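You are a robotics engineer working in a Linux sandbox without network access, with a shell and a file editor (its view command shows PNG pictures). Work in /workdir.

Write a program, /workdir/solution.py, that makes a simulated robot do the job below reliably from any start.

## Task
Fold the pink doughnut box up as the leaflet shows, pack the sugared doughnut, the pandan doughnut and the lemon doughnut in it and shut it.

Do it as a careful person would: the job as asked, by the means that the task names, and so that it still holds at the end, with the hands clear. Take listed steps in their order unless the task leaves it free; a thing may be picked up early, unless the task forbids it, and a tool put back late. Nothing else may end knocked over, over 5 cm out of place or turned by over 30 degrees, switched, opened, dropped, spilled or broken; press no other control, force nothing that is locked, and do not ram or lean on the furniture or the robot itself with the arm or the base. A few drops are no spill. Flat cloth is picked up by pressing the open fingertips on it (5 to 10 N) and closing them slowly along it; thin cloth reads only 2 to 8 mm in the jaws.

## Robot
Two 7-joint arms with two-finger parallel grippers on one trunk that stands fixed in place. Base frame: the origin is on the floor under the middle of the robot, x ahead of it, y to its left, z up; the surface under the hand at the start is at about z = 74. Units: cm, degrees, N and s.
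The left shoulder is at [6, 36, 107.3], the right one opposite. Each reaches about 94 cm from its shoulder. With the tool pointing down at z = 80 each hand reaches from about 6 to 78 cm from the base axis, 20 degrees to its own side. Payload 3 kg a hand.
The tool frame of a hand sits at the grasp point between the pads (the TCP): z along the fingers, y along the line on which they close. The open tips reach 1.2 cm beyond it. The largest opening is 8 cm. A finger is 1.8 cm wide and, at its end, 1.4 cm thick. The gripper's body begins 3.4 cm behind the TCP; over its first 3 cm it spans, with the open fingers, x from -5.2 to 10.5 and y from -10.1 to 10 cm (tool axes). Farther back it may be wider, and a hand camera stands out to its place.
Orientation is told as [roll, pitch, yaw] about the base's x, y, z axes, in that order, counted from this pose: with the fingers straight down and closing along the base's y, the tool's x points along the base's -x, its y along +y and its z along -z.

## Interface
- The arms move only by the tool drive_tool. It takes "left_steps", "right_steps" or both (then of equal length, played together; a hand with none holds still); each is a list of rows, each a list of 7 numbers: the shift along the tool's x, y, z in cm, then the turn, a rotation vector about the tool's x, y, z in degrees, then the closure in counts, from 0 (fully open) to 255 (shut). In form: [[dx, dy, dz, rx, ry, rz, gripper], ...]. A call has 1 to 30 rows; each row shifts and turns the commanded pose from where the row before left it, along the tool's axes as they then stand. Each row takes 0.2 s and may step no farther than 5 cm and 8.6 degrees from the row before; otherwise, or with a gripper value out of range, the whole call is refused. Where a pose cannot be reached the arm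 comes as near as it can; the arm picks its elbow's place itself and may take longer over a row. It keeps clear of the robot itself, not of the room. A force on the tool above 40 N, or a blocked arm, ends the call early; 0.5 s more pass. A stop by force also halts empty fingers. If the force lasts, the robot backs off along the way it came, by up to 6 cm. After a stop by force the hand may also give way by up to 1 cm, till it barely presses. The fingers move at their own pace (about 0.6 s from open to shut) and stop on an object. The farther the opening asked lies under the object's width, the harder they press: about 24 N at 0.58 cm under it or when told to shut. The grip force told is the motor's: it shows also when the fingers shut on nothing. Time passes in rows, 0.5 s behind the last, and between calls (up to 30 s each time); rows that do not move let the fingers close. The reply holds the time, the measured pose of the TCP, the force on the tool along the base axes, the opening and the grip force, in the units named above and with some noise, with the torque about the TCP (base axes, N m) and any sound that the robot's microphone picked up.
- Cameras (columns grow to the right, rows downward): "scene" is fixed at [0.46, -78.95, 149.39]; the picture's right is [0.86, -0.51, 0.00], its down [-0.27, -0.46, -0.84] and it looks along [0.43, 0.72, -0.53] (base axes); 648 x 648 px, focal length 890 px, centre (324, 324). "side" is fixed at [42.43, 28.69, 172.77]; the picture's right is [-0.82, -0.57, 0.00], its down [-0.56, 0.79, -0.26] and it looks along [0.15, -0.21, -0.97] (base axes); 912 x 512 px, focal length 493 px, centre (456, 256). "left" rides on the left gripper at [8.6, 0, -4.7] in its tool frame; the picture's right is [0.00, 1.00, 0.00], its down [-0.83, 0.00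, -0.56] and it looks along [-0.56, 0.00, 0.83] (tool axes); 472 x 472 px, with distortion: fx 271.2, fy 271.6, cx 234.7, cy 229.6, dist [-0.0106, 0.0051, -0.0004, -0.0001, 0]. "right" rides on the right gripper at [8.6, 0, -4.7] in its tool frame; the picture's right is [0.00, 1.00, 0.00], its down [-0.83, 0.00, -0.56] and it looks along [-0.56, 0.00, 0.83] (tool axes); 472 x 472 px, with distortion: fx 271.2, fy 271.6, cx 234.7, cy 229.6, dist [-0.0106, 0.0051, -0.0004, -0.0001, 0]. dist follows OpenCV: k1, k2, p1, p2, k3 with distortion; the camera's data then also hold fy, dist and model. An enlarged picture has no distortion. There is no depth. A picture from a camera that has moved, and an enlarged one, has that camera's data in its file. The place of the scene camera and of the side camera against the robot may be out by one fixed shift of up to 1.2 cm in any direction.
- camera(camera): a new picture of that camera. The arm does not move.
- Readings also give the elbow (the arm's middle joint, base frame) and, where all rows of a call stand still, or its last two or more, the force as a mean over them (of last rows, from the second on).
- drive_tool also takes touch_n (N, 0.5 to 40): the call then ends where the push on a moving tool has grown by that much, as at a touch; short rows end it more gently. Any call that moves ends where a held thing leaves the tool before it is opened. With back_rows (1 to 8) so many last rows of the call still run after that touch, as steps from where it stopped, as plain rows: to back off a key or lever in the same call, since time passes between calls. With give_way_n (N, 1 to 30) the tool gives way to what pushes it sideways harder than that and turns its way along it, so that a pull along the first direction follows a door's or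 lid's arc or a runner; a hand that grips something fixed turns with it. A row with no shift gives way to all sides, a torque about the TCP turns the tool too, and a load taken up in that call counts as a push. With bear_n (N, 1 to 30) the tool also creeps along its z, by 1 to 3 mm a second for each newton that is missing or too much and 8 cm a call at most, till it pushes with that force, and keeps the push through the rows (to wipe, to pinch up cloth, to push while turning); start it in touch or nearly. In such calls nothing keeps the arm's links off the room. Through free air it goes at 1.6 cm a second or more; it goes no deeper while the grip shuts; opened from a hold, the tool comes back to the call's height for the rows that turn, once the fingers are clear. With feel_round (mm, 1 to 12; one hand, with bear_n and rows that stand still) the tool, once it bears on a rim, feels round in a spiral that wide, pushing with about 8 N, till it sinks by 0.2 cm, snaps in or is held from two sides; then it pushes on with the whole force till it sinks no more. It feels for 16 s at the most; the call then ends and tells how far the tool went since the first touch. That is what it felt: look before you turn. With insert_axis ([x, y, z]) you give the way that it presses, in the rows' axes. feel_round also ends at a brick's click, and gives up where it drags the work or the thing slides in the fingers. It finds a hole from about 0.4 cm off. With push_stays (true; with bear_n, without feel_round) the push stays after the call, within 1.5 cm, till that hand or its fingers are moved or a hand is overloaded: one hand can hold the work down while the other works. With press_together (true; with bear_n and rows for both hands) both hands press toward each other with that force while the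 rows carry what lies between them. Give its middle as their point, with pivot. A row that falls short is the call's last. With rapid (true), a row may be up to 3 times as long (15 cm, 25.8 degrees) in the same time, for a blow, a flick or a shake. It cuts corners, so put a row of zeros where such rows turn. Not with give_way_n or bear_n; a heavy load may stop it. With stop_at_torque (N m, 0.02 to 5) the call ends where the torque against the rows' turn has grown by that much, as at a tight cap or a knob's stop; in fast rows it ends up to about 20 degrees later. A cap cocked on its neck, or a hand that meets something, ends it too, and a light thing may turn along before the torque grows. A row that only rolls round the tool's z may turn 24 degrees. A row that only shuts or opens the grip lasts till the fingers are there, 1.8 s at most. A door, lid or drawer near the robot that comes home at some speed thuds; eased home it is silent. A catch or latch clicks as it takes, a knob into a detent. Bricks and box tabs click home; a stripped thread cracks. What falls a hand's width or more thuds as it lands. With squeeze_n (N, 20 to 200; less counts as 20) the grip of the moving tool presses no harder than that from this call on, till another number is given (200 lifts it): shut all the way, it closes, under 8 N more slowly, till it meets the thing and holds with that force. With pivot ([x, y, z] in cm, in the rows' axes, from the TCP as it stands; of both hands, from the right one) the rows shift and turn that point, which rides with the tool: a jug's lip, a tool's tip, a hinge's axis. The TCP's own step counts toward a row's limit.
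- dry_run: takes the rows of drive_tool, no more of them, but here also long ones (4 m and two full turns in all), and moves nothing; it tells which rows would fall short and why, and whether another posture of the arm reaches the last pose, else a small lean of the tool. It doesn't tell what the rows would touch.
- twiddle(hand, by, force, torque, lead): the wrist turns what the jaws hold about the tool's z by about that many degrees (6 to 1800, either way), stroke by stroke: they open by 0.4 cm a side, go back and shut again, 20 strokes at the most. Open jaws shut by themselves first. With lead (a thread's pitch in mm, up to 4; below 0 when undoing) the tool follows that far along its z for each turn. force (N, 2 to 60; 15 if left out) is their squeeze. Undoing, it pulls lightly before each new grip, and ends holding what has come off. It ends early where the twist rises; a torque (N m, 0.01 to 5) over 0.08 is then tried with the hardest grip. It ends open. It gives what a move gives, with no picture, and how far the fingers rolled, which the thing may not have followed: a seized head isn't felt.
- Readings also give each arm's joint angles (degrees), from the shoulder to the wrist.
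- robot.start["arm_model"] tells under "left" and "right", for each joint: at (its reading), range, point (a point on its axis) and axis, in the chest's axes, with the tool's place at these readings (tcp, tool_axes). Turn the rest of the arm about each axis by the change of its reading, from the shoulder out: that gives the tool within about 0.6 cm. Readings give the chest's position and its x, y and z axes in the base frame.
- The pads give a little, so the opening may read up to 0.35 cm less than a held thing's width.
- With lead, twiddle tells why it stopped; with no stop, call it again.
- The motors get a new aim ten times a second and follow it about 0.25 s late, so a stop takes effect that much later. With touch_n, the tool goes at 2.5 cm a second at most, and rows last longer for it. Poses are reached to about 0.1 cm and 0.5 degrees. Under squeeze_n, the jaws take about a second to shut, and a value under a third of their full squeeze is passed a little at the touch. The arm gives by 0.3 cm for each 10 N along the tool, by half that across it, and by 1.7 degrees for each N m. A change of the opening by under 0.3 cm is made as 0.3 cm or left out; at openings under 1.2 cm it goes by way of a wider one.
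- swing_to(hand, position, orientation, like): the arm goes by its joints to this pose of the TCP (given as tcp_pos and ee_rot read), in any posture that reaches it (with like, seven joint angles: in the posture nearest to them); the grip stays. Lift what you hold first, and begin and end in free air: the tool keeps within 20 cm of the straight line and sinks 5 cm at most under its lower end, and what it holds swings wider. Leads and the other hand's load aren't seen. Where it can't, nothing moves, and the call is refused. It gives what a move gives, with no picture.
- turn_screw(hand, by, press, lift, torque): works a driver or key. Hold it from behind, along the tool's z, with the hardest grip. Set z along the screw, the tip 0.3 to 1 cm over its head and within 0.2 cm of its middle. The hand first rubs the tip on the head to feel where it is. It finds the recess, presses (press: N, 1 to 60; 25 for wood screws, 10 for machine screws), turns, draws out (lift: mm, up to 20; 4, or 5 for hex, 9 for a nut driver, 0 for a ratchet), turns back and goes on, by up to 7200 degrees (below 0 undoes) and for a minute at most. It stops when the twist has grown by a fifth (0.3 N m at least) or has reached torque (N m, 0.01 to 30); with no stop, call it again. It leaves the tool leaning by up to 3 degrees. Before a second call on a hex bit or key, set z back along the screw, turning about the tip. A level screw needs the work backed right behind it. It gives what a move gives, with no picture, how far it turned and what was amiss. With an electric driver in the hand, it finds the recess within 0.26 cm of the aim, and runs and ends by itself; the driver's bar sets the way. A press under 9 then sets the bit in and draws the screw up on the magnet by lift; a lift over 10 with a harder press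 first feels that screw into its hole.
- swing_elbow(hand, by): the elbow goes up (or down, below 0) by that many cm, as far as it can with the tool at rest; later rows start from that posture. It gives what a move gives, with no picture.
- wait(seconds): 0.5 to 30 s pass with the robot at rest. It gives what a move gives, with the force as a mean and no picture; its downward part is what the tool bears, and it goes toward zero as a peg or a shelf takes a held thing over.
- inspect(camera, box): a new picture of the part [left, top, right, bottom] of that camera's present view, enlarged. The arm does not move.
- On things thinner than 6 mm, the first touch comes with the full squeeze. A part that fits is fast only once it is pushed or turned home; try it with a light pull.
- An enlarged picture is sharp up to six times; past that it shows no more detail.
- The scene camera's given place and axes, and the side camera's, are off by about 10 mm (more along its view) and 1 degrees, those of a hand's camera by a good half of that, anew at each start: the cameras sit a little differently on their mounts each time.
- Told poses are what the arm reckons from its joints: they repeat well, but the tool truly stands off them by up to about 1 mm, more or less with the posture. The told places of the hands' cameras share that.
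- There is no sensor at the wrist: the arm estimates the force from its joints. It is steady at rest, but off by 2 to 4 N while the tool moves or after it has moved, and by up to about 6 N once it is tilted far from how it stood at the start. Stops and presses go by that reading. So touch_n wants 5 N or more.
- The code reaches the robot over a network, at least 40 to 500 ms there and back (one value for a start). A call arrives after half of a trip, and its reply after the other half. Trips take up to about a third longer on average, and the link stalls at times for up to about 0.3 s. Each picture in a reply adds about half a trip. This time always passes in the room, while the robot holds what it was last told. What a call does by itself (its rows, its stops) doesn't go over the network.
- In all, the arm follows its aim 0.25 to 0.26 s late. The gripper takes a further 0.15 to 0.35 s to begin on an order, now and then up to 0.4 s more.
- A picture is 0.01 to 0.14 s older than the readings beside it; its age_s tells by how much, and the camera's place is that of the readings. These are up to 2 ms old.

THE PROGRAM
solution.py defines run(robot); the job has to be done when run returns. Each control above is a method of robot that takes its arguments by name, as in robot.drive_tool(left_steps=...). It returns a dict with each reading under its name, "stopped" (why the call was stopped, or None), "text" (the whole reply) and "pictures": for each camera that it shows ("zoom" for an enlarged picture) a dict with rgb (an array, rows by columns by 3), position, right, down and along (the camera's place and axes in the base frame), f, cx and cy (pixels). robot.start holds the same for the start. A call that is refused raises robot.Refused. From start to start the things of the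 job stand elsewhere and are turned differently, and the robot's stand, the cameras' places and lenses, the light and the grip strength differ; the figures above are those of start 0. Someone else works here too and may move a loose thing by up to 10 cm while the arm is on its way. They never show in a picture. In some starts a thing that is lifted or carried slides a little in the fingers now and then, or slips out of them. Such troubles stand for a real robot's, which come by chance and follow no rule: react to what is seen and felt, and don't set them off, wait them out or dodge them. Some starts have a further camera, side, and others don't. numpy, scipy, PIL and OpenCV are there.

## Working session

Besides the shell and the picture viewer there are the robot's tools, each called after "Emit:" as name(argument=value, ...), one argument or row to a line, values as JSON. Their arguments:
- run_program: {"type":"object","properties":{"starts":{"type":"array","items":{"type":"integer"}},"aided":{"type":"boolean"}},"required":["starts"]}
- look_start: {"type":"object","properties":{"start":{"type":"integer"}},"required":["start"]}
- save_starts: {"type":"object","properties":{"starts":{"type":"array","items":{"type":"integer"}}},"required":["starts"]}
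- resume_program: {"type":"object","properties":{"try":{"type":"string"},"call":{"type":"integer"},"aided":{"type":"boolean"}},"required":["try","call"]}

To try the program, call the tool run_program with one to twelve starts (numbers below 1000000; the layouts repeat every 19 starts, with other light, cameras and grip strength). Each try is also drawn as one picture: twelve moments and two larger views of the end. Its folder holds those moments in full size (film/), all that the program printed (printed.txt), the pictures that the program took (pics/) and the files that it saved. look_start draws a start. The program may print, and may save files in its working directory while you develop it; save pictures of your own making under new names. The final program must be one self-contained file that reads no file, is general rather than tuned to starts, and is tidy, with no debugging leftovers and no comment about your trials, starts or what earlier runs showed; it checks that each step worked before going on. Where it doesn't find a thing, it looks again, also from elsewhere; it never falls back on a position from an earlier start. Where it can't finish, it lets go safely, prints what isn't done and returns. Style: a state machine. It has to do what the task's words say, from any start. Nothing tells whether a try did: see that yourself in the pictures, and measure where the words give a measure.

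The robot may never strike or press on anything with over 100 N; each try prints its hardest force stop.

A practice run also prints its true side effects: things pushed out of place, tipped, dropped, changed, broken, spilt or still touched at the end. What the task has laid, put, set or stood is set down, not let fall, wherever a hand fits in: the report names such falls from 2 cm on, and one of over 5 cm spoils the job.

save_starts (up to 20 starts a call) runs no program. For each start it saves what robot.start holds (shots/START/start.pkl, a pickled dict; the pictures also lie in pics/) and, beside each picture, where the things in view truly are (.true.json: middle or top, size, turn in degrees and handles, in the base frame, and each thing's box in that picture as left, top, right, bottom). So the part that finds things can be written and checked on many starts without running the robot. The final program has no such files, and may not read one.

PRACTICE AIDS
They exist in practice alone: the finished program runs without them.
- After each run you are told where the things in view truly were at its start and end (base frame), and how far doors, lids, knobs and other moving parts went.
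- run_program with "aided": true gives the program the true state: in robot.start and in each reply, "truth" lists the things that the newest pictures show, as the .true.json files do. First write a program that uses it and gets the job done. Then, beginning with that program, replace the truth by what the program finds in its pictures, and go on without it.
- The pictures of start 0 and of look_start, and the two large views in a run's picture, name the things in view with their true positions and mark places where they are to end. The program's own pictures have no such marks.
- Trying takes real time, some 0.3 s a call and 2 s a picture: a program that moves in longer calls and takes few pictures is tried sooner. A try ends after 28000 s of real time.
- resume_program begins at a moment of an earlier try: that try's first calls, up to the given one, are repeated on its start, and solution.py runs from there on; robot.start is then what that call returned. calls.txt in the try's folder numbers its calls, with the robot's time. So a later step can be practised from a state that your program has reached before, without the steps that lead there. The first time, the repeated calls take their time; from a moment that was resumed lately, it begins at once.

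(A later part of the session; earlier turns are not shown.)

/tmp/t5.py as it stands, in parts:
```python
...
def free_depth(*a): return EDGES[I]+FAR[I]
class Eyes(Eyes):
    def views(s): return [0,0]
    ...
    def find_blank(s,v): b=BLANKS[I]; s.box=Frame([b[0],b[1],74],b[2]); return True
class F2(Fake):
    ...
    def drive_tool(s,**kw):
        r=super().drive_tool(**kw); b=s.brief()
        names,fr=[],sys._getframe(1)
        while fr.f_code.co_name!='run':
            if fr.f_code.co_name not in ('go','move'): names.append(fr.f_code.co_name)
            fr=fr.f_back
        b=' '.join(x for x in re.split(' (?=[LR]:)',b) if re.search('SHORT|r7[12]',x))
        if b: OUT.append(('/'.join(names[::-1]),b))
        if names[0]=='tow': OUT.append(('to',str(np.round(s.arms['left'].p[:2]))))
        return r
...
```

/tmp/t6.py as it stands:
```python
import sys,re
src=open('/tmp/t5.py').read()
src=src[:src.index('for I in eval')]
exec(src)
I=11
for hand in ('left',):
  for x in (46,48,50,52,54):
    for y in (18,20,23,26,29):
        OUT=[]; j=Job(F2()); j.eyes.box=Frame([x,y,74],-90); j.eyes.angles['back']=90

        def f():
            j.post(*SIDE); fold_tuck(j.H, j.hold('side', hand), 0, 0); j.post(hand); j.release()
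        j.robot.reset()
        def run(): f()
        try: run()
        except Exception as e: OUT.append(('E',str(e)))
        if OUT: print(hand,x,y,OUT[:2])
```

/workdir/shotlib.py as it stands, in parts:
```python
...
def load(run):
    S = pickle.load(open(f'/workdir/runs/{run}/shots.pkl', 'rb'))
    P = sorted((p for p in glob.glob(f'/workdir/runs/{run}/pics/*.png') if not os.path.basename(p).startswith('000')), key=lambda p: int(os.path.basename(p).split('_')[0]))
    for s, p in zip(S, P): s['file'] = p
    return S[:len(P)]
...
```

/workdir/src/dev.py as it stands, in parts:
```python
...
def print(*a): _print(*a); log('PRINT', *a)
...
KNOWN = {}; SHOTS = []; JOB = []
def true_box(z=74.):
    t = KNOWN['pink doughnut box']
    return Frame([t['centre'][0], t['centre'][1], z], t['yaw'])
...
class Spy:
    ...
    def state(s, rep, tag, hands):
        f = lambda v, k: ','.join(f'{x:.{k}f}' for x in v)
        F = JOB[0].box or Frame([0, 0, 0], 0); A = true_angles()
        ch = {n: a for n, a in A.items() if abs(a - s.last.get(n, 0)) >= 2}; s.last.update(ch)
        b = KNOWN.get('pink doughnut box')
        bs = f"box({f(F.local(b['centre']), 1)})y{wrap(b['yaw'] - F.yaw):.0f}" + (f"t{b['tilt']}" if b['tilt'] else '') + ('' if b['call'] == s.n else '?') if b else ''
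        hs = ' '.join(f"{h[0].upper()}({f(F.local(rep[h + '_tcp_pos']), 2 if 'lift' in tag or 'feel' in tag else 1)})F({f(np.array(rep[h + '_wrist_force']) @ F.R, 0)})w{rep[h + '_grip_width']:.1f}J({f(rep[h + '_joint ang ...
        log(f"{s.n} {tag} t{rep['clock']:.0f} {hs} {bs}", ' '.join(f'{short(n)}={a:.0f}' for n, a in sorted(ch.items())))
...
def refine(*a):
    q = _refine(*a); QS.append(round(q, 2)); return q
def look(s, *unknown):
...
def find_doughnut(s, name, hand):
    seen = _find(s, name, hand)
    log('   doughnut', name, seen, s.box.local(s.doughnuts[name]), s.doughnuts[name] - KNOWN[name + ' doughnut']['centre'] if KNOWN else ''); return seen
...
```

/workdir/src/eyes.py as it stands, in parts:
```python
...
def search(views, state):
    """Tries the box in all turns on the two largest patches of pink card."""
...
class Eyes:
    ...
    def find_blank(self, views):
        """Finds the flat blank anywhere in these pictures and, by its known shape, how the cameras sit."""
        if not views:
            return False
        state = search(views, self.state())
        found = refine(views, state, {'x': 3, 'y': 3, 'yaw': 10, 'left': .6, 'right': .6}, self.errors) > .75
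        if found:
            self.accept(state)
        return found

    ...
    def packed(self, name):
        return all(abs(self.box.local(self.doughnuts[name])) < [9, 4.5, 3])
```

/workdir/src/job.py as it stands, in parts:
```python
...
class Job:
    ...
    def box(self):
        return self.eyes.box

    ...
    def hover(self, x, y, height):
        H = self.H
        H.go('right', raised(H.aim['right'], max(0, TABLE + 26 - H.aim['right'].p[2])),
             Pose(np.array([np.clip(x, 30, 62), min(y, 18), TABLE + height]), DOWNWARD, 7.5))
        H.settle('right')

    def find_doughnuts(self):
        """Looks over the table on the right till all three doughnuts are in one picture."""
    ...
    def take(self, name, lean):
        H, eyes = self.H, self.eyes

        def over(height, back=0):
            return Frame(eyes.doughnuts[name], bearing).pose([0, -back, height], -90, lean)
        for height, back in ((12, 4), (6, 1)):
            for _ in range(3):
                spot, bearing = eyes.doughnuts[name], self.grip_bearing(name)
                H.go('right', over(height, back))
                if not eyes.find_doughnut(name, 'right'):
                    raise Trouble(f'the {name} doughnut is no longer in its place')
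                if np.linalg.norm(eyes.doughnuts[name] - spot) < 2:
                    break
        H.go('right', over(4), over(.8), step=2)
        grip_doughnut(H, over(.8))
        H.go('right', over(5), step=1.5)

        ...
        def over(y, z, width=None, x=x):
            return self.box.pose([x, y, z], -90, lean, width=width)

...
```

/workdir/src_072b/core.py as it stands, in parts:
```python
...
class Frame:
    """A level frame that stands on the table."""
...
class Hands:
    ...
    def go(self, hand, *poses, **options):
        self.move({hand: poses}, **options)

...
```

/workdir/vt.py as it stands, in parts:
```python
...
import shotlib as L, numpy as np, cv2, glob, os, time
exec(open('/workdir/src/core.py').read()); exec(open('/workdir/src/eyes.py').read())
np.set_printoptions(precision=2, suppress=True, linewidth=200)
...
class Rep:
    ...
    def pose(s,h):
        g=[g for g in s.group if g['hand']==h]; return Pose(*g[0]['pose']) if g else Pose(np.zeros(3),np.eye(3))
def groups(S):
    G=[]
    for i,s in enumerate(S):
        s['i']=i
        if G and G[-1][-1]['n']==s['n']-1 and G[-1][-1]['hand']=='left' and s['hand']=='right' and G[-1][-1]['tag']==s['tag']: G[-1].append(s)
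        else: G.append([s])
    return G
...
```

```bash
cd /workdir; sed "s/        if b: OUT/        if 'pack' in names and 'right_steps' in kw: sys.stdout.write(f\"{names[0]} {np.round(s.arms['right'].p)} {np.round(np.degrees(s.arms['right'].q))}\\\\n\")\n        if b: OUT/" /tmp/t5.py > /tmp/t6.py; python3 /tmp/t6.py "(13,)" | uniq | grep -v grip_d | cut -c1-100 | head -24; for r in 23 26 46 35 3 18; do grep -E "pack/put/carry|pack/put " runs/072_start$r/log.txt | grep -o "J([^)]*)" | awk -F'[(,]' '{printf "%s/%s ", $2, $4}'; echo; done
```

```text
hover [ 30. -21. 102.] [ 32. -48.   0. 168.   0.  60.  32.]
take [ 31. -21.  88.] [ 80. -43. -68. 174. -73.  44.  80.]
take [ 34. -21.  82.] [108. -22. -98. 166. -83.  23.  89.]
take [ 35. -21.  77.] [ 125.  -36. -119.  159. -102.   32.  100.]
take [ 35. -21.  81.] [ 109.  -38. -102.  163.  -92.   37.   91.]
carry [47. -3. 82.] [ 148.  -59. -110.  129.  -84.   56.   92.]
carry [47. 20. 86.] [164. -78. -99.  99. -88.  78. 104.]
put [53. 20. 78.] [ 164.  -99.  -85.  102. -122.   94.   86.]
put [53. 20. 78.] [ 164.  -99.  -96.  103. -109.   79.   91.]
put [50. 20. 88.] [164. -82. -95.  93. -89.  84. 101.]
put [ 47.  14. 100.] [ 164.  -49. -101.  102.  -52.   69.   84.]
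hover [ 35. -25. 102.] [ 87. -80. -58. 158. -57.  92.  69.]
take [ 39. -25.  88.] [ 41. -13. -26. 166. -13.  27.  27.]
take [ 42. -25.  82.] [ 47.   6. -27. 160.  10.  15.   9.]
take [ 43. -25.  77.] [ 36.  18. -13. 155.  30.   8.  -6.]
take [ 43. -25.  81.] [ 47.   9. -26. 158.  17.  14.   4.]
carry [47. -3. 82.] [ 59.  24. -18. 131.  16.  27.  27.]
carry [47. 24. 86.] [ 66.  47. -14.  81.  13.  53.  49.]
put [49. 24. 78.] [ 63.  58. -12.  74.  13.  49.  48.]
put [49. 24. 88.] [ 64.  47. -13.  77.  11.  57.  49.]
put [ 47.  18. 100.] [ 65.  27. -15.  92.   8.  62.  48.]
hover [ 43. -29. 102.] [ 42. -32. -31. 154. -19.  56.  26.]
take [ 47. -29.  88.] [  8.  -2.   1. 154.   0.  28.   9.]
take [ 50. -29.  82.] [  8.  12.   1. 148.  -1.  19.   9.]
3/33 26/35 28/30 28/30 24/37 20/44 4/34 32/33 33/30 33/30 31/33 29/38 11/27 27/28 29/25 29/25 26/29 24/33 
31/9 44/15 44/12 44/12 43/14 40/19 31/9 48/13 48/11 48/11 48/12 48/13 40/1 51/3 50/3 50/3 49/3 50/4 
-73/119 -75/119 -87/125 -87/125 -80/118 -79/114 -85/128 7/30 34/31 37/27 37/27 34/31 33/34 16/22 32/23 33/21 33/21 31/24 29/27 
21/16 38/20 37/18 37/18 36/21 32/27 20/18 41/20 42/17 42/17 41/19 40/23 22/16 36/18 36/16 36/16 34/19 34/21 
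-73/119 -76/120 -88/125 -88/125 -81/119 -80/115 -86/128 -90/133 -95/136 -95/136 -93/132 -90/128 -9/45 25/13 39/15 38/14 38/14 37/16 36/18 
34/4 48/9 46/7 46/7 46/9 43/14 34/5 50/8 50/7 50/7 49/8 50/8 39/1 49/3 48/3 48/3 48/3 48/4 
```

```bash
cd /workdir; python3 - <<'E'
s=open('src/job.py').read()
def rep(a,b):
    global s
    assert s.count(a)==1,(s.count(a),a); s=s.replace(a,b)
rep("np.clip(x, 30, 62)","np.clip(x, 36, 62)")
rep('''        def over(height, back=0):
            return Frame(eyes.doughnuts[name], bearing).pose([0, -back, height], -90, lean)
        for height, back in ((12, 4), (6, 1)):''','''        def over(height):
            return Frame(eyes.doughnuts[name], bearing).pose([0, 0, height], -90, lean)
        for height in (12, 6):''')
rep("H.go('right', over(height, back))","H.go('right', over(height))")
open('src/job.py','w').write(s)
E
./build.sh core.py eyes.py moves.py job.py dev.py; python3 /tmp/t5.py "(13,8,3)" | cut -c1-330 | sed 's/tuck.fold_tuck[^|]*//'; mkdir -p /tmp/x; cd /tmp/x; cat > /tmp/c12.py <<'E'
exec(open('/tmp/vt.py').read()); exec(open('/workdir/solution.py').read())
S=L.load('072_start23'); R=Rep(); E=Eyes(R,R); G=groups(S); V=[]
for g in G[:3]:
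    R.group=g; V+=E.views(); print(E.find_blank(V),E.box.o,E.box.yaw)
R.group=G[0]; print(E.find_doughnuts(),E.doughnuts, free_depth(V,E.state(),E.doughnuts.values()))
SHOTS.append({}); R.group=G[3]; E.look('front'); KNOWN.update(G[3][0]['known']); E.look('front')
for i in (62,63,64,68):
    R.group=[S[i]]; KNOWN.update(S[i]['known']); E.box=true_box(); print(E.find_doughnut('sugared','right'),E.packed('sugared'))
print(open('log.txt').read()[-900:])
E
python3 /tmp/c12.py | head -30
```

```text
13 [51. 20.] to ['[33. 12.]', '[37. 37.]', '[37. 44.]', '[45. 20.]'] | 
8 [51. 20.] to ['[37. 15.]', '[37. 40.]', '[42. 41.]', '[45. 20.]'] | 
3 [51. 20.] to ['[34. 12.]', '[37. 37.]', '[41. 36.]', '[45. 20.]'] | 
True [41.77 20.48 74.  ] -73.40258846665456
True [41.54 20.2  74.  ] -73.50251183290055
True [41.53 20.24 74.  ] -73.36782152946762
True {'sugared': array([37.22, -8.16, 76.3 ]), 'pandan': array([ 44.61, -12.69,  76.3 ]), 'lemon': array([ 52.11, -17.33,  76.3 ])} 74.5
True False
True False
True False
True True
PRINT True [41.77 20.48 74.  ] -73.40258846665456
PRINT True [41.54 20.2  74.  ] -73.50251183290055
PRINT True [41.53 20.24 74.  ] -73.36782152946762
PRINT True {'sugared': array([37.22, -8.16, 76.3 ]), 'pandan': array([ 44.61, -12.69,  76.3 ]), 'lemon': array([ 52.11, -17.33,  76.3 ])} 74.5
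   look [41.54 20.22] -73.4 [0.95] {'front': 0}
   look [0.09 0.01] -0.4 [0.95] front=-0/0 
   doughnut sugared True [ 28.16 -11.44   2.3 ] [-0.04 -0.16  0.  ]
PRINT True False
   doughnut sugared True [ 28.05 -11.43   2.3 ] [-0.03 -0.05  0.  ]
PRINT True False
   doughnut sugared True [ 27.94 -11.62   2.3 ] [-0.22  0.06  0.  ]
PRINT True False
   doughnut sugared True [0.2  1.64 1.35] [ 0.04  0.   -0.05]
PRINT True True
```

```bash
cd /workdir; python3 - <<'E'
s=open('src/eyes.py').read()
a='''        state = search(views, self.state())
        found = refine(views, state, {'x': 3, 'y': 3, 'yaw': 10, 'left': .6, 'right': .6}, self.errors) > .75
        if found:
'''
b='''        state, errors = search(views, self.state()), {}
        found = refine(views, state, {'x': 3, 'y': 3, 'yaw': 10, 'left': .6, 'right': .6}, errors) > .75
        if found:
            self.errors = errors
'''
assert a in s; open('src/eyes.py','w').write(s.replace(a,b))
E
./build.sh core.py eyes.py moves.py job.py dev.py; cd /tmp/x; python3 /tmp/c12.py | head -3
```

```text
True [41.77 20.48 74.  ] -73.40258846665456
True [41.54 20.2  74.  ] -73.50251183290055
True [41.53 20.24 74.  ] -73.36782152946762
```

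Emit:
run_program(
  starts=[114,115,116,119,120,123,124,125,126,127,128,129],
  aided=true,
)

```text
start 114: the program ran to its end; ended at 852 s after 304 calls; force stops 0; side effects: none; picture: runs/073_start114/film.png
truly, at the start (base frame, cm): pink doughnut box middle [52.3, 26.1, 74.1], turned -143.0 degrees; sugared doughnut middle [53.8, -22.0, 76.3], turned -67.0 degrees; pink doughnut box inside top [52.6, 25.8, 74.3], turned -143.0 degrees; pandan doughnut middle [61.8, -18.5, 76.3], turned -67.0 degrees; lemon doughnut middle [69.9, -15.0, 76.3], turned -67.0 degrees; serving board middle [61.8, -18.5, 74.6], turned -67.0 degrees; pink doughnut box back wall middle [57.6, 18.9, 74.1], turned to -0.0 degrees (shut 90.0, open 0.0); pink doughnut box front wall middle [47.0, 33.2, 74.1], turned to 0.0 degrees (shut 90.0, open 0.0); pink doughnut box left outer wall middle [63.7, 34.5, 74.1], turned to -0.0 degrees (shut 90.0, open 0.0); pink doughnut box left back ear middle [68.0, 26.8, 74.1], turned to 0.0 degrees (shut 90.0, open 0.0); pink doughnut box left front ear middle [57.5, 40.9, 74.1], turned to -0.0 degrees (shut 90.0, open 0.0); pink doughnut box right outer wall middle [41.0, 17.7, 74.1], turned to -0.0 degrees (shut 90.0, open 0.0); pink doughnut box left wall top middle [66.5, 36.6, 74.1], turned to 0.0 degrees (shut 90.0, open 0.0); pink doughnut box right back ear middle [47.1, 11.3, 74.1], turned to 0.0 degrees (shut 90.0, open 0.0); pink doughnut box right front ear middle [36.7, 25.4, 74.1], turned to -0.0 degrees (shut 90.0, open 0.0); pink doughnut box lid middle [62.8, 11.9, 74.1], turned to -0.0 degrees (shut 90.0, open 0.0)
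truly, at the end (base frame, cm): pink doughnut box middle [51.5, 20.9, 74.1], turned -102.0 degrees; sugared doughnut middle [53.8, -22.0, 76.3], turned -67.0 degrees; pink doughnut box inside top [51.8, 20.8, 74.3], turned -102.0 degrees; pandan doughnut middle [61.8, -18.5, 76.3], turned -67.0 degrees; lemon doughnut middle [69.9, -15.0, 76.3], turned -67.0 degrees; pink doughnut box right lid wing middle [53.7, 8.0, 86.1], turned to 0.9 degrees (shut 90.0, open 0.0); pink doughnut box tuck flap middle [55.0, 20.1, 94.3], turned to 0.1 degrees (shut 90.0, open 0.0); pink doughnut box left lid wing middle [58.9, 31.7, 86.1], turned to -0.7 degrees (shut 90.0, open 0.0); pink doughnut box right inner wall middle [47.3, 1.7, 79.6], turned to 1.2 degrees (shut 90.0, open 0.0); pink doughnut box left wall top middle [53.7, 31.2, 80.7], turned to 81.8 degrees (shut 90.0, open 0.0); pink doughnut box right wall top middle [47.9, 4.5, 77.5], turned to 7.9 degrees (shut 90.0, open 0.0); pink doughnut box lid middle [56.3, 19.8, 86.1], turned to 11.4 degrees (shut 90.0, open 0.0); pink doughnut box left front ear middle [50.6, 31.8, 77.3], turned to 89.5 degrees (shut 90.0, open 0.0); pink doughnut box right front ear middle [46.2, 11.4, 77.3], turned to 91.6 degrees (shut 90.0, open 0.0); pink doughnut box right back ear middle [52.4, 9.5, 77.3], turned to 80.0 degrees (shut 90.0, open 0.0); pink doughnut box left outer wall middle [53.8, 31.5, 77.4], turned to 89.6 degrees (shut 90.0, open 0.0)
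truly, parts that move: pink doughnut box back wall turns from 90 (shut) to 0 (open) degrees: -0 at the start, -0.1 to 145.4 on the way, 88 at the end; pink doughnut box front wall turns from 90 (shut) to 0 (open) degrees: 0 at the start, 0 to 144.6 on the way, 90.2 at the end; pink doughnut box left outer wall turns from 90 (shut) to 0 (open) degrees: -0 at the start, -0 to 90.5 on the way, 89.6 at the end; pink doughnut box left back ear turns from 90 (shut) to 0 (open) degrees: 0 at the start, -21.6 to 135.7 on the way, 89.5 at the end; pink doughnut box left front ear turns from 90 (shut) to 0 (open) degrees: -0 at the start, -22.6 to 157.5 on the way, 89.5 at the end; pink doughnut box right outer wall turns from 90 (shut) to 0 (open) degrees: -0 at the start, -2.3 to 56.7 on the way, 29.8 at the end; pink doughnut box left wall top turns from 90 (shut) to 0 (open) degrees: 0 at the start, -0.1 to 98.9 on the way, 81.8 at the end; pink doughnut box right back ear turns from 90 (shut) to 0 (open) degrees: 0 at the start, -21.6 to 127.5 on the way, 80 at the end
side_wall right: a pose is out of reach
side_wall right: a pose is out of reach
side_wall right: a pose is out of reach
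Not done: side_wall right and all that comes after it.

start 115: the program ran to its end; ended at 800 s after 279 calls; force stops 0; side effects: none; picture: runs/073_start115/film.png
truly, at the start (base frame, cm): pink doughnut box middle [45.2, 28.8, 74.1], turned -116.0 degrees; sugared doughnut middle [43.1, -13.2, 76.3], turned 177.0 degrees; pink doughnut box inside top [45.6, 28.6, 74.3], turned -116.0 degrees; pandan doughnut middle [42.6, -22.0, 76.3], turned 177.0 degrees; lemon doughnut middle [42.1, -30.7, 76.3], turned 177.0 degrees; pink doughnut box front wall middle [37.2, 32.6, 74.1], turned to 0.0 degrees (shut 90.0, open 0.0); serving board middle [42.6, -22.0, 74.6], turned 177.0 degrees; pink doughnut box back wall middle [53.3, 24.9, 74.1], turned to -0.0 degrees (shut 90.0, open 0.0); pink doughnut box right outer wall middle [39.1, 16.1, 74.1], turned to -0.0 degrees (shut 90.0, open 0.0); pink doughnut box right front ear middle [31.7, 20.9, 74.1], turned to -0.0 degrees (shut 90.0, open 0.0); pink doughnut box right back ear middle [47.5, 13.2, 74.1], turned to 0.0 degrees (shut 90.0, open 0.0); yellow t-shirt middle [72.0, -42.2, 77.6], its own corners (two of the hem, then the upper outer ends) [[80.0, -42.2, 74.2], [72.7, -43.3, 74.2], [67.3, -33.0, 74.1], [77.5, -50.5, 74.1]], the middle of its top edge [63.7, -40.9, 74.5], 19% lying open; pink doughnut box left outer wall middle [51.4, 41.5, 74.1], turned to -0.0 degrees (shut 90.0, open 0.0); pink doughnut box right wall top middle [37.5, 12.8, 74.1], turned to 0.0 degrees (shut 90.0, open 0.0); pink doughnut box left front ear middle [43.0, 44.3, 74.1], turned to -0.0 degrees (shut 90.0, open 0.0); pink doughnut box left back ear middle [58.8, 36.7, 74.1], turned to 0.0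 degrees (shut 90.0, open 0.0)
truly, at the end (base frame, cm): pink doughnut box middle [51.7, 24.9, 74.1], turned -100.0 degrees; sugared doughnut middle [43.1, -13.2, 76.3], turned 177.0 degrees; pink doughnut box inside top [52.1, 24.9, 74.3], turned -100.0 degrees; pandan doughnut middle [42.6, -22.0, 76.3], turned 177.0 degrees; lemon doughnut middle [42.1, -30.7, 76.3], turned 177.0 degrees; pink doughnut box right lid wing middle [54.4, 12.1, 86.1], turned to 1.3 degrees (shut 90.0, open 0.0); pink doughnut box tuck flap middle [55.4, 24.3, 94.4], turned to -0.0 degrees (shut 90.0, open 0.0); pink doughnut box left lid wing middle [58.9, 35.9, 86.1], turned to -1.2 degrees (shut 90.0, open 0.0); pink doughnut box right inner wall middle [48.2, 5.6, 79.7], turned to 1.2 degrees (shut 90.0, open 0.0); pink doughnut box left wall top middle [53.7, 35.3, 80.7], turned to 83.8 degrees (shut 90.0, open 0.0); pink doughnut box right wall top middle [48.7, 8.5, 77.6], turned to 4.0 degrees (shut 90.0, open 0.0); pink doughnut box lid middle [56.7, 24.0, 86.1], turned to 10.8 degrees (shut 90.0, open 0.0); pink doughnut box left front ear middle [50.6, 35.8, 77.2], turned to 89.5 degrees (shut 90.0, open 0.0); pink doughnut box right front ear middle [46.8, 15.2, 77.2], turned to 91.2 degrees (shut 90.0, open 0.0); pink doughnut box left outer wall middle [53.7, 35.6, 77.4], turned to 89.6 degrees (shut 90.0, open 0.0); pink doughnut box right back ear middle [53.0, 13.6, 77.3], turned to 81.1 degrees (shut 90.0, open 0.0)
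truly, parts that move: pink doughnut box front wall turns from 90 (shut) to 0 (open) degrees: 0 at the start, 0 to 141.4 on the way, 90.4 at the end; pink doughnut box back wall turns from 90 (shut) to 0 (open) degrees: -0 at the start, -0 to 145.2 on the way, 88.2 at the end; pink doughnut box right outer wall turns from 90 (shut) to 0 (open) degrees: -0 at the start, -2.4 to 59.1 on the way, 31.4 at the end; pink doughnut box right front ear turns from 90 (shut) to 0 (open) degrees: -0 at the start, -10.6 to 156.8 on the way, 91.2 at the end; pink doughnut box right back ear turns from 90 (shut) to 0 (open) degrees: 0 at the start, -21.1 to 135.1 on the way, 81.1 at the end; pink doughnut box left outer wall turns from 90 (shut) to 0 (open) degrees: -0 at the start, -0 to 90.4 on the way, 89.6 at the end; pink doughnut box right wall top turns from 90 (shut) to 0 (open) degrees: 0 at the start, -0.6 to 14.2 on the way, 4 at the end; pink doughnut box left front ear turns from 90 (shut) to 0 (open) degrees: -0 at the start, -10.6 to 155.7 on the way, 89.5 at the end
side_wall right: a pose is out of reach
side_wall right: a pose is out of reach
side_wall right: a pose is out of reach
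Not done: side_wall right and all that comes after it.

start 116: the program ran to its end; ended at 881 s after 364 calls; force stops 4, the hardest at 40 N; side effects: none; picture: runs/073_start116/film.png
truly, at the start (base frame, cm): pink doughnut box middle [40.0, 4.5, 74.1], turned -85.0 degrees; sugared doughnut middle [48.2, -31.3, 76.3], turned -24.0 degrees; pink doughnut box inside top [40.4, 4.6, 74.3], turned -85.0 degrees; pandan doughnut middle [51.8, -23.3, 76.3], turned -24.0 degrees; lemon doughnut middle [55.5, -15.3, 76.3], turned -24.0 degrees; serving board middle [51.8, -23.3, 74.6], turned -24.0 degrees; pink doughnut box lid middle [57.6, 6.2, 74.1], turned to -0.0 degrees (shut 90.0, open 0.0); pink doughnut box left lid wing middle [56.4, 18.2, 74.1], turned to 0.0 degrees (shut 90.0, open 0.0); pink doughnut box back wall middle [48.9, 5.4, 74.1], turned to -0.0 degrees (shut 90.0, open 0.0); pink doughnut box left back ear middle [47.5, 18.3, 74.1], turned to 0.0 degrees (shut 90.0, open 0.0); pink doughnut box right inner wall middle [42.0, -16.6, 74.1], turned to 0.0 degrees (shut 90.0, open 0.0); pink doughnut box tuck flap middle [65.9, 7.0, 74.1], turned to -0.0 degrees (shut 90.0, open 0.0); pink doughnut box right wall top middle [41.7, -13.1, 74.1], turned to 0.0 degrees (shut 90.0, open 0.0); pink doughnut box left outer wall middle [38.7, 18.6, 74.1], turned to -0.0 degrees (shut 90.0, open 0.0); pink doughnut box right lid wing middle [58.7, -5.9, 74.1], turned to 0.0 degrees (shut 90.0, open 0.0); pink doughnut box left wall top middle [38.3, 22.1, 74.1], turned to 0.0 degrees (shut 90.0, open 0.0)
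truly, at the end (base frame, cm): pink doughnut box middle [51.7, 21.0, 74.1], turned -100.0 degrees; sugared doughnut middle [49.2, -31.4, 76.3], turned -30.0 degrees; pink doughnut box inside top [52.1, 20.9, 74.3], turned -100.0 degrees; pandan doughnut middle [53.7, -23.8, 76.3], turned -30.0 degrees; lemon doughnut middle [58.0, -16.2, 76.3], turned -30.0 degrees; pink doughnut box right lid wing middle [54.5, 8.2, 86.1], turned to 1.3 degrees (shut 90.0, open 0.0); pink doughnut box tuck flap middle [55.5, 20.3, 94.4], turned to 0.3 degrees (shut 90.0, open 0.0); pink doughnut box left lid wing middle [58.9, 32.0, 86.1], turned to -1.2 degrees (shut 90.0, open 0.0); pink doughnut box right inner wall middle [48.2, 1.7, 79.7], turned to 1.3 degrees (shut 90.0, open 0.0); pink doughnut box left wall top middle [53.6, 31.3, 80.7], turned to 81.1 degrees (shut 90.0, open 0.0); pink doughnut box right wall top middle [48.7, 4.5, 77.6], turned to 5.6 degrees (shut 90.0, open 0.0); pink doughnut box lid middle [56.7, 20.1, 86.1], turned to 10.2 degrees (shut 90.0, open 0.0); pink doughnut box left front ear middle [50.6, 31.9, 77.2], turned to 89.5 degrees (shut 90.0, open 0.0); pink doughnut box right front ear middle [46.8, 11.3, 77.2], turned to 91.2 degrees (shut 90.0, open 0.0); pink doughnut box left outer wall middle [53.7, 31.6, 77.4], turned to 89.6 degrees (shut 90.0, open 0.0); pink doughnut box left inner wall middle [53.6, 30.9, 77.6], turned to 98.1 degrees (shut 90.0, open 0.0)
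truly, parts that move: pink doughnut box lid turns from 90 (shut) to 0 (open) degrees: -0 at the start, -0 to 28.9 on the way, 10.2 at the end; pink doughnut box left lid wing turns from 90 (shut) to 0 (open) degrees: 0 at the start, -4.9 to 0.2 on the way, -1.2 at the end; pink doughnut box back wall turns from 90 (shut) to 0 (open) degrees: -0 at the start, -0 to 145.4 on the way, 88.2 at the end; pink doughnut box left back ear turns from 90 (shut) to 0 (open) degrees: 0 at the start, -21.6 to 137.5 on the way, 89.5 at the end; pink doughnut box right inner wall turns from 90 (shut) to 0 (open) degrees: 0 at the start, -0.2 to 11.3 on the way, 1.3 at the end; pink doughnut box tuck flap turns from 90 (shut) to 0 (open) degrees: -0 at the start, -0 to 4.7 on the way, 0.3 at the end; pink doughnut box right wall top turns from 90 (shut) to 0 (open) degrees: 0 at the start, -0.6 to 13.5 on the way, 5.6 at the end; pink doughnut box left outer wall turns from 90 (shut) to 0 (open) degrees: -0 at the start, -0 to 90.3 on the way, 89.6 at the end
raise_front: the panel "front" stands at 3 degrees
side_wall right: a pose is out of reach
side_wall right: a pose is out of reach
side_wall right: a pose is out of reach
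Not done: side_wall right and all that comes after it.

start 119: the program ran to its end; ended at 865 s after 366 calls; force stops 1, the hardest at 40 N; side effects: none; picture: runs/073_start119/film.png
truly, at the start (base frame, cm): pink doughnut box middle [43.1, 25.9, 74.1], turned -90.0 degrees; sugared doughnut middle [41.5, -21.7, 76.3], turned -46.0 degrees; pink doughnut box inside top [43.5, 25.9, 74.3], turned -90.0 degrees; pandan doughnut middle [47.8, -15.5, 76.3], turned -46.0 degrees; lemon doughnut middle [54.1, -9.4, 76.3], turned -46.0 degrees; pink doughnut box back wall middle [52.0, 25.9, 74.1], turned to -0.0 degrees (shut 90.0, open 0.0); pink doughnut box left outer wall middle [43.0, 40.0, 74.1], turned to -0.0 degrees (shut 90.0, open 0.0); pink doughnut box left back ear middle [51.8, 38.9, 74.1], turned to 0.0 degrees (shut 90.0, open 0.0); pink doughnut box front wall middle [34.2, 25.8, 74.1], turned to 0.0 degrees (shut 90.0, open 0.0); pink doughnut box left wall top middle [43.0, 43.6, 74.1], turned to 0.0 degrees (shut 90.0, open 0.0); pink doughnut box left front ear middle [34.2, 38.8, 74.1], turned to -0.0 degrees (shut 90.0, open 0.0); serving board middle [47.8, -15.5, 74.6], turned -46.0 degrees; pink doughnut box lid middle [60.7, 26.0, 74.1], turned to -0.0 degrees (shut 90.0, open 0.0); pink doughnut box left inner wall middle [43.0, 47.1, 74.1], turned to 0.0 degrees (shut 90.0, open 0.0); pink doughnut box left lid wing middle [60.7, 38.1, 74.1], turned to 0.0 degrees (shut 90.0, open 0.0); pink doughnut box right back ear middle [51.9, 12.9, 74.1], turned to 0.0 degrees (shut 90.0, open 0.0)
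truly, at the end (base frame, cm): pink doughnut box middle [51.2, 25.5, 74.1], turned -103.0 degrees; sugared doughnut middle [41.5, -21.7, 76.3], turned -46.0 degrees; pink doughnut box inside top [51.5, 25.4, 74.3], turned -103.0 degrees; pandan doughnut middle [47.8, -15.5, 76.3], turned -46.0 degrees; lemon doughnut middle [54.1, -9.4, 76.3], turned -46.0 degrees; pink doughnut box right lid wing middle [53.4, 12.5, 86.1], turned to 1.0 degrees (shut 90.0, open 0.0); pink doughnut box tuck flap middle [54.8, 24.6, 94.4], turned to 0.3 degrees (shut 90.0, open 0.0); pink doughnut box left lid wing middle [58.8, 36.2, 86.1], turned to -0.8 degrees (shut 90.0, open 0.0); pink doughnut box right inner wall middle [46.9, 6.3, 79.6], turned to 1.3 degrees (shut 90.0, open 0.0); pink doughnut box left wall top middle [53.4, 35.7, 80.7], turned to 81.4 degrees (shut 90.0, open 0.0); pink doughnut box right wall top middle [47.5, 9.0, 77.4], turned to 7.4 degrees (shut 90.0, open 0.0); pink doughnut box lid middle [56.1, 24.4, 86.1], turned to 10.7 degrees (shut 90.0, open 0.0); pink doughnut box left front ear middle [50.4, 36.4, 77.2], turned to 89.5 degrees (shut 90.0, open 0.0); pink doughnut box right front ear middle [45.8, 15.9, 77.2], turned to 89.9 degrees (shut 90.0, open 0.0); pink doughnut box right back ear middle [52.0, 14.1, 77.4], turned to 79.9 degrees (shut 90.0, open 0.0); pink doughnut box left outer wall middle [53.5, 36.0, 77.4], turned to 89.6 degrees (shut 90.0, open 0.0)
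truly, parts that move: pink doughnut box back wall turns from 90 (shut) to 0 (open) degrees: -0 at the start, -0 to 144.2 on the way, 87.9 at the end; pink doughnut box left outer wall turns from 90 (shut) to 0 (open) degrees: -0 at the start, -0 to 90.4 on the way, 89.6 at the end; pink doughnut box left back ear turns from 90 (shut) to 0 (open) degrees: 0 at the start, -18.6 to 129.3 on the way, 89.5 at the end; pink doughnut box front wall turns from 90 (shut) to 0 (open) degrees: 0 at the start, 0 to 143.2 on the way, 90.4 at the end; pink doughnut box left wall top turns from 90 (shut) to 0 (open) degrees: 0 at the start, 0 to 99 on the way, 81.4 at the end; pink doughnut box left front ear turns from 90 (shut) to 0 (open) degrees: -0 at the start, -14.4 to 152.3 on the way, 89.5 at the end; pink doughnut box lid turns from 90 (shut) to 0 (open) degrees: -0 at the start, -0 to 27.4 on the way, 10.7 at the end; pink doughnut box left inner wall turns from 90 (shut) to 0 (open) degrees: 0 at the start, 0 to 111.5 on the way, 97.9 at the end
side_wall left: the panel "left outer" stands at 49 degrees
side_wall right: a pose is out of reach
side_wall right: a pose is out of reach
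side_wall right: a pose is out of reach
Not done: side_wall right and all that comes after it.

start 120: the program ran to its end; ended at 707 s after 279 calls; force stops 1, the hardest at 40 N; side effects: none; picture: runs/073_start120/film.png
truly, at the start (base frame, cm): pink doughnut box middle [51.3, 22.4, 74.1], turned -108.0 degrees; sugared doughnut middle [46.9, -8.8, 76.3], turned -121.0 degrees; pink doughnut box inside top [51.7, 22.3, 74.3], turned -108.0 degrees; pandan doughnut middle [54.5, -13.3, 76.3], turned -121.0 degrees; lemon doughnut middle [62.1, -17.8, 76.3], turned -121.0 degrees; pink doughnut box front wall middle [42.9, 25.2, 74.1], turned to 0.0 degrees (shut 90.0, open 0.0); pink doughnut box left front ear middle [47.0, 37.5, 74.1], turned to -0.0 degrees (shut 90.0, open 0.0); pink doughnut box left outer wall middle [55.7, 35.8, 74.1], turned to -0.0 degrees (shut 90.0, open 0.0); serving board middle [54.5, -13.3, 74.6], turned -121.0 degrees; pink doughnut box left wall top middle [56.8, 39.2, 74.1], turned to 0.0 degrees (shut 90.0, open 0.0); pink doughnut box right front ear middle [38.9, 12.8, 74.1], turned to -0.0 degrees (shut 90.0, open 0.0); pink doughnut box back wall middle [59.8, 19.6, 74.1], turned to -0.0 degrees (shut 90.0, open 0.0); pink doughnut box left back ear middle [63.7, 32.0, 74.1], turned to 0.0 degrees (shut 90.0, open 0.0); pink doughnut box left inner wall middle [57.9, 42.6, 74.1], turned to 0.0 degrees (shut 90.0, open 0.0); pink doughnut box right outer wall middle [46.9, 9.0, 74.1], turned to -0.0 degrees (shut 90.0, open 0.0); yellow t-shirt middle [77.0, -37.2, 77.6], its own corners (two of the hem, then the upper outer ends) [[85.0, -37.2, 74.2], [77.7, -38.3, 74.2], [72.3, -28.0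, 74.1], [82.5, -45.5, 74.1]], the middle of its top edge [68.7, -35.9, 74.5], 19% lying open
truly, at the end (base frame, cm): pink doughnut box middle [50.7, 28.3, 74.1], turned -93.0 degrees; sugared doughnut middle [46.9, -8.8, 76.3], turned -121.0 degrees; pink doughnut box inside top [51.1, 28.2, 74.3], turned -93.0 degrees; pandan doughnut middle [54.5, -13.3, 76.3], turned -121.0 degrees; lemon doughnut middle [62.1, -17.8, 76.3], turned -121.0 degrees; pink doughnut box right lid wing middle [55.3, 15.9, 86.1], turned to 0.3 degrees (shut 90.0, open 0.0); pink doughnut box left lid wing middle [56.7, 40.0, 86.1], turned to -0.2 degrees (shut 90.0, open 0.0); pink doughnut box tuck flap middle [55.1, 28.0, 94.4], turned to 0.6 degrees (shut 90.0, open 0.0); pink doughnut box right inner wall middle [49.6, 8.8, 79.8], turned to 1.3 degrees (shut 90.0, open 0.0); pink doughnut box left wall top middle [51.3, 38.8, 80.7], turned to 82.8 degrees (shut 90.0, open 0.0); pink doughnut box right wall top middle [49.8, 11.6, 77.7], turned to 6.7 degrees (shut 90.0, open 0.0); pink doughnut box lid middle [56.0, 28.0, 86.1], turned to 8.3 degrees (shut 90.0, open 0.0); pink doughnut box left front ear middle [48.2, 38.9, 77.3], turned to 89.5 degrees (shut 90.0, open 0.0); pink doughnut box left outer wall middle [51.3, 39.1, 77.4], turned to 89.6 degrees (shut 90.0, open 0.0); pink doughnut box left inner wall middle [51.3, 38.4, 77.5], turned to 96.5 degrees (shut 90.0, open 0.0); pink doughnut box right front ear middle [47.0, 17.9, 77.3], turned to 89.4 degrees (shut 90.0, open 0.0)
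truly, parts that move: pink doughnut box front wall turns from 90 (shut) to 0 (open) degrees: 0 at the start, 0 to 142.9 on the way, 90.3 at the end; pink doughnut box left front ear turns from 90 (shut) to 0 (open) degrees: -0 at the start, -13.8 to 156.4 on the way, 89.5 at the end; pink doughnut box left outer wall turns from 90 (shut) to 0 (open) degrees: -0 at the start, -0 to 90.4 on the way, 89.6 at the end; pink doughnut box left wall top turns from 90 (shut) to 0 (open) degrees: 0 at the start, 0 to 99.1 on the way, 82.8 at the end; pink doughnut box right front ear turns from 90 (shut) to 0 (open) degrees: -0 at the start, -13.8 to 153.6 on the way, 89.4 at the end; pink doughnut box back wall turns from 90 (shut) to 0 (open) degrees: -0 at the start, -0.1 to 146.1 on the way, 87.9 at the end; pink doughnut box left back ear turns from 90 (shut) to 0 (open) degrees: 0 at the start, -23.7 to 132.5 on the way, 89.5 at the end; pink doughnut box left inner wall turns from 90 (shut) to 0 (open) degrees: 0 at the start, 0 to 109.6 on the way, 96.5 at the end
side_wall right: a pose is out of reach
side_wall right: a pose is out of reach
side_wall right: a pose is out of reach
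Not done: side_wall right and all that comes after it.

start 123: the program ran to its end; ended at 744 s after 288 calls; force stops 2, the hardest at 40 N; side effects: none; picture: runs/073_start123/film.png
truly, at the start (base frame, cm): pink doughnut box middle [59.2, 24.7, 74.1], turned -126.0 degrees; sugared doughnut middle [70.5, -20.0, 76.3], turned 60.0 degrees; pink doughnut box inside top [59.5, 24.5, 74.3], turned -126.0 degrees; pandan doughnut middle [62.9, -15.5, 76.3], turned 60.0 degrees; lemon doughnut middle [55.4, -11.1, 76.3], turned 60.0 degrees; pink doughnut box front wall middle [52.0, 29.9, 74.1], turned to 0.0 degrees (shut 90.0, open 0.0); pink doughnut box right front ear middle [44.5, 19.3, 74.1], turned to -0.0 degrees (shut 90.0, open 0.0); pink doughnut box right outer wall middle [50.9, 13.3, 74.1], turned to -0.0 degrees (shut 90.0, open 0.0); pink doughnut box right wall top middle [48.8, 10.4, 74.1], turned to 0.0 degrees (shut 90.0, open 0.0); pink doughnut box left front ear middle [59.7, 40.4, 74.1], turned to -0.0 degrees (shut 90.0, open 0.0); pink doughnut box right inner wall middle [46.8, 7.5, 74.1], turned to 0.0 degrees (shut 90.0, open 0.0); pink doughnut box back wall middle [66.4, 19.5, 74.1], turned to -0.0 degrees (shut 90.0, open 0.0); pink doughnut box right back ear middle [58.7, 9.0, 74.1], turned to 0.0 degrees (shut 90.0, open 0.0); serving board middle [62.9, -15.5, 74.6], turned 60.0 degrees; pink doughnut box left outer wall middle [67.4, 36.1, 74.1], turned to -0.0 degrees (shut 90.0, open 0.0); pink doughnut box left wall top middle [69.5, 39.1, 74.1], turned to 0.0 degrees (shut 90.0, open 0.0)
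truly, at the end (base frame, cm): pink doughnut box middle [50.7, 25.8, 74.1], turned -91.0 degrees; sugared doughnut middle [70.5, -20.0, 76.3], turned 60.0 degrees; pink doughnut box inside top [51.1, 25.8, 74.3], turned -91.0 degrees; pandan doughnut middle [62.9, -15.5, 76.3], turned 60.0 degrees; lemon doughnut middle [55.4, -11.1, 76.3], turned 60.0 degrees; pink doughnut box right lid wing middle [56.3, 13.6, 86.2], turned to 1.3 degrees (shut 90.0, open 0.0); pink doughnut box left lid wing middle [56.7, 37.8, 86.2], turned to -0.0 degrees (shut 90.0, open 0.0); pink doughnut box tuck flap middle [56.6, 25.7, 94.5], turned to 0.7 degrees (shut 90.0, open 0.0); pink doughnut box right inner wall middle [50.4, 6.4, 80.1], turned to 1.3 degrees (shut 90.0, open 0.0); pink doughnut box left wall top middle [50.8, 36.3, 80.7], turned to 89.6 degrees (shut 90.0, open 0.0); pink doughnut box right wall top middle [50.5, 9.1, 77.8], turned to 5.9 degrees (shut 90.0, open 0.0); pink doughnut box lid middle [56.6, 25.7, 86.1], turned to 0.8 degrees (shut 90.0, open 0.0); pink doughnut box left front ear middle [47.7, 36.3, 77.2], turned to 89.5 degrees (shut 90.0, open 0.0); pink doughnut box left outer wall middle [50.8, 36.6, 77.4], turned to 89.6 degrees (shut 90.0, open 0.0); pink doughnut box right front ear middle [47.4, 15.3, 77.2], turned to 90.8 degrees (shut 90.0, open 0.0); pink doughnut box left inner wall middle [50.8, 35.9, 77.5], turned to 89.7 degrees (shut 90.0, open 0.0)
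truly, parts that move: pink doughnut box front wall turns from 90 (shut) to 0 (open) degrees: 0 at the start, 0 to 140.9 on the way, 90.5 at the end; pink doughnut box right front ear turns from 90 (shut) to 0 (open) degrees: -0 at the start, -9.5 to 158.2 on the way, 90.8 at the end; pink doughnut box right outer wall turns from 90 (shut) to 0 (open) degrees: -0 at the start, -3 to 61.5 on the way, 32.8 at the end; pink doughnut box right wall top turns from 90 (shut) to 0 (open) degrees: 0 at the start, -0.5 to 14.2 on the way, 5.9 at the end; pink doughnut box left front ear turns from 90 (shut) to 0 (open) degrees: -0 at the start, -9.5 to 154 on the way, 89.5 at the end; pink doughnut box right inner wall turns from 90 (shut) to 0 (open) degrees: 0 at the start, 0 to 13.2 on the way, 1.3 at the end; pink doughnut box back wall turns from 90 (shut) to 0 (open) degrees: -0 at the start, -0.1 to 143.9 on the way, 88.5 at the end; pink doughnut box right back ear turns from 90 (shut) to 0 (open) degrees: 0 at the start, -17.8 to 135.5 on the way, 82 at the end
side_wall right: a pose is out of reach
side_wall right: a pose is out of reach
side_wall right: a pose is out of reach
Not done: side_wall right and all that comes after it.

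start 124: the program ran to its end; ended at 725 s after 290 calls; force stops 0; side effects: none; picture: runs/073_start124/film.png
truly, at the start (base frame, cm): pink doughnut box middle [54.4, 26.0, 74.1], turned -108.0 degrees; sugared doughnut middle [68.9, -17.8, 76.3], turned 68.0 degrees; pink doughnut box inside top [54.8, 25.9, 74.3], turned -108.0 degrees; pandan doughnut middle [60.7, -14.6, 76.3], turned 68.0 degrees; lemon doughnut middle [52.5, -11.3, 76.3], turned 68.0 degrees; serving board middle [60.7, -14.6, 74.6], turned 68.0 degrees; pink doughnut box front wall middle [46.0, 28.8, 74.1], turned to 0.0 degrees (shut 90.0, open 0.0); pink doughnut box right front ear middle [42.0, 16.4, 74.1], turned to -0.0 degrees (shut 90.0, open 0.0); pink doughnut box right outer wall middle [50.0, 12.6, 74.1], turned to -0.0 degrees (shut 90.0, open 0.0); pink doughnut box back wall middle [62.9, 23.2, 74.1], turned to -0.0 degrees (shut 90.0, open 0.0); pink doughnut box right wall top middle [48.9, 9.2, 74.1], turned to 0.0 degrees (shut 90.0, open 0.0); pink doughnut box right back ear middle [58.7, 10.9, 74.1], turned to 0.0 degrees (shut 90.0, open 0.0); pink doughnut box left front ear middle [50.1, 41.1, 74.1], turned to -0.0 degrees (shut 90.0, open 0.0); pink doughnut box left outer wall middle [58.8, 39.4, 74.1], turned to -0.0 degrees (shut 90.0, open 0.0); pink doughnut box right inner wall middle [47.8, 5.8, 74.1], turned to 0.0 degrees (shut 90.0, open 0.0); pink doughnut box left back ear middle [66.8, 35.6, 74.1], turned to 0.0 degrees (shut 90.0, open 0.0)
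truly, at the end (base frame, cm): pink doughnut box middle [50.6, 24.6, 74.1], turned -95.0 degrees; sugared doughnut middle [68.9, -17.8, 76.3], turned 68.0 degrees; pink doughnut box inside top [51.0, 24.6, 74.3], turned -95.0 degrees; pandan doughnut middle [60.7, -14.6, 76.3], turned 68.0 degrees; lemon doughnut middle [52.5, -11.3, 76.3], turned 68.0 degrees; pink doughnut box right lid wing middle [54.7, 12.1, 86.1], turned to 1.0 degrees (shut 90.0, open 0.0); pink doughnut box left lid wing middle [56.8, 36.2, 86.1], turned to -0.1 degrees (shut 90.0, open 0.0); pink doughnut box tuck flap middle [54.7, 24.2, 94.4], turned to 0.4 degrees (shut 90.0, open 0.0); pink doughnut box right inner wall middle [48.9, 5.1, 79.7], turned to 1.2 degrees (shut 90.0, open 0.0); pink doughnut box left wall top middle [51.5, 35.1, 80.7], turned to 82.7 degrees (shut 90.0, open 0.0); pink doughnut box right wall top middle [49.1, 7.9, 77.6], turned to 5.5 degrees (shut 90.0, open 0.0); pink doughnut box lid middle [55.7, 24.1, 86.1], turned to 9.1 degrees (shut 90.0, open 0.0); pink doughnut box left front ear middle [48.3, 35.3, 77.3], turned to 89.5 degrees (shut 90.0, open 0.0); pink doughnut box left outer wall middle [51.5, 35.4, 77.4], turned to 89.6 degrees (shut 90.0, open 0.0); pink doughnut box left inner wall middle [51.4, 34.7, 77.5], turned to 96.6 degrees (shut 90.0, open 0.0); pink doughnut box right front ear middle [46.5, 14.5, 77.3], turned to 93.1 degrees (shut 90.0, open 0.0)
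truly, parts that move: pink doughnut box front wall turns from 90 (shut) to 0 (open) degrees: 0 at the start, 0 to 143.4 on the way, 90.3 at the end; pink doughnut box right front ear turns from 90 (shut) to 0 (open) degrees: -0 at the start, -14.8 to 159 on the way, 93.1 at the end; pink doughnut box right outer wall turns from 90 (shut) to 0 (open) degrees: -0 at the start, -3.3 to 58.7 on the way, 30.9 at the end; pink doughnut box back wall turns from 90 (shut) to 0 (open) degrees: -0 at the start, -0 to 145.3 on the way, 88 at the end; pink doughnut box right wall top turns from 90 (shut) to 0 (open) degrees: 0 at the start, -0.6 to 13.9 on the way, 5.5 at the end; pink doughnut box right back ear turns from 90 (shut) to 0 (open) degrees: 0 at the start, -21.3 to 128.1 on the way, 80.5 at the end; pink doughnut box left front ear turns from 90 (shut) to 0 (open) degrees: -0 at the start, -14.8 to 159.8 on the way, 89.5 at the end; pink doughnut box left outer wall turns from 90 (shut) to 0 (open) degrees: -0 at the start, -0 to 90.5 on the way, 89.6 at the end
side_wall right: a pose is out of reach
side_wall right: a pose is out of reach
side_wall right: a pose is out of reach
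Not done: side_wall right and all that comes after it.

start 125: the program ran to its end; ended at 801 s after 331 calls; force stops 0; side effects: none; picture: runs/073_start125/film.png
truly, at the start (base frame, cm): pink doughnut box middle [55.9, 30.4, 74.1], turned -14.0 degrees; sugared doughnut middle [64.5, 3.4, 76.3], turned 148.0 degrees; pink doughnut box inside top [56.0, 30.8, 74.3], turned -14.0 degrees; pandan doughnut middle [59.8, -4.1, 76.3], turned 148.0 degrees; lemon doughnut middle [55.1, -11.5, 76.3], turned 148.0 degrees; serving board middle [59.8, -4.1, 74.6], turned 148.0 degrees; pink doughnut box left back ear middle [45.4, 42.0, 74.1], turned to 0.0 degrees (shut 90.0, open 0.0); pink doughnut box left lid wing middle [48.4, 50.4, 74.1], turned to 0.0 degrees (shut 90.0, open 0.0); pink doughnut box back wall middle [58.0, 39.1, 74.1], turned to -0.0 degrees (shut 90.0, open 0.0); pink doughnut box left outer wall middle [42.2, 33.8, 74.1], turned to -0.0 degrees (shut 90.0, open 0.0); pink doughnut box lid middle [60.1, 47.5, 74.1], turned to -0.0 degrees (shut 90.0, open 0.0); pink doughnut box left wall top middle [38.7, 34.6, 74.1], turned to -0.0 degrees (shut 90.0, open 0.0); pink doughnut box left inner wall middle [35.3, 35.5, 74.1], turned to -0.0 degrees (shut 90.0, open 0.0); yellow t-shirt middle [82.0, -32.2, 77.6], its own corners (two of the hem, then the upper outer ends) [[90.0, -32.2, 74.2], [82.7, -33.3, 74.2], [77.3, -23.0, 74.1], [87.5, -40.5, 74.1]], the middle of its top edge [73.7, -30.9, 74.5], 19% lying open; pink doughnut box tuck flap middle [62.2, 55.7, 74.1], turned to -0.0 degrees (shut 90.0, open 0.0); pink doughnut box left front ear middle [41.2, 25.0, 74.1], turned to -0.0 degrees (shut 90.0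, open 0.0)
truly, at the end (base frame, cm): pink doughnut box middle [50.6, 37.0, 74.1], turned -91.0 degrees; sugared doughnut middle [64.5, 3.4, 76.3], turned 148.0 degrees; pink doughnut box inside top [51.0, 37.0, 74.3], turned -91.0 degrees; pandan doughnut middle [59.8, -4.1, 76.3], turned 148.0 degrees; lemon doughnut middle [55.1, -11.5, 76.3], turned 148.0 degrees; pink doughnut box right lid wing middle [55.6, 24.8, 86.1], turned to 1.1 degrees (shut 90.0, open 0.0); pink doughnut box left lid wing middle [56.2, 49.0, 86.1], turned to -0.7 degrees (shut 90.0, open 0.0); pink doughnut box tuck flap middle [55.0, 36.9, 94.4], turned to 0.5 degrees (shut 90.0, open 0.0); pink doughnut box right inner wall middle [50.2, 17.6, 79.8], turned to 1.3 degrees (shut 90.0, open 0.0); pink doughnut box left wall top middle [50.8, 47.5, 80.7], turned to 89.6 degrees (shut 90.0, open 0.0); pink doughnut box right wall top middle [50.3, 20.3, 77.6], turned to 9.1 degrees (shut 90.0, open 0.0); pink doughnut box lid middle [55.9, 36.9, 86.1], turned to 7.9 degrees (shut 90.0, open 0.0); pink doughnut box left front ear middle [47.7, 47.6, 77.2], turned to 89.5 degrees (shut 90.0, open 0.0); pink doughnut box left outer wall middle [50.8, 47.9, 77.4], turned to 89.6 degrees (shut 90.0, open 0.0); pink doughnut box right front ear middle [47.3, 26.7, 77.2], turned to 91.7 degrees (shut 90.0, open 0.0); pink doughnut box left inner wall middle [50.8, 47.2, 77.5], turned to 89.8 degrees (shut 90.0, open 0.0)
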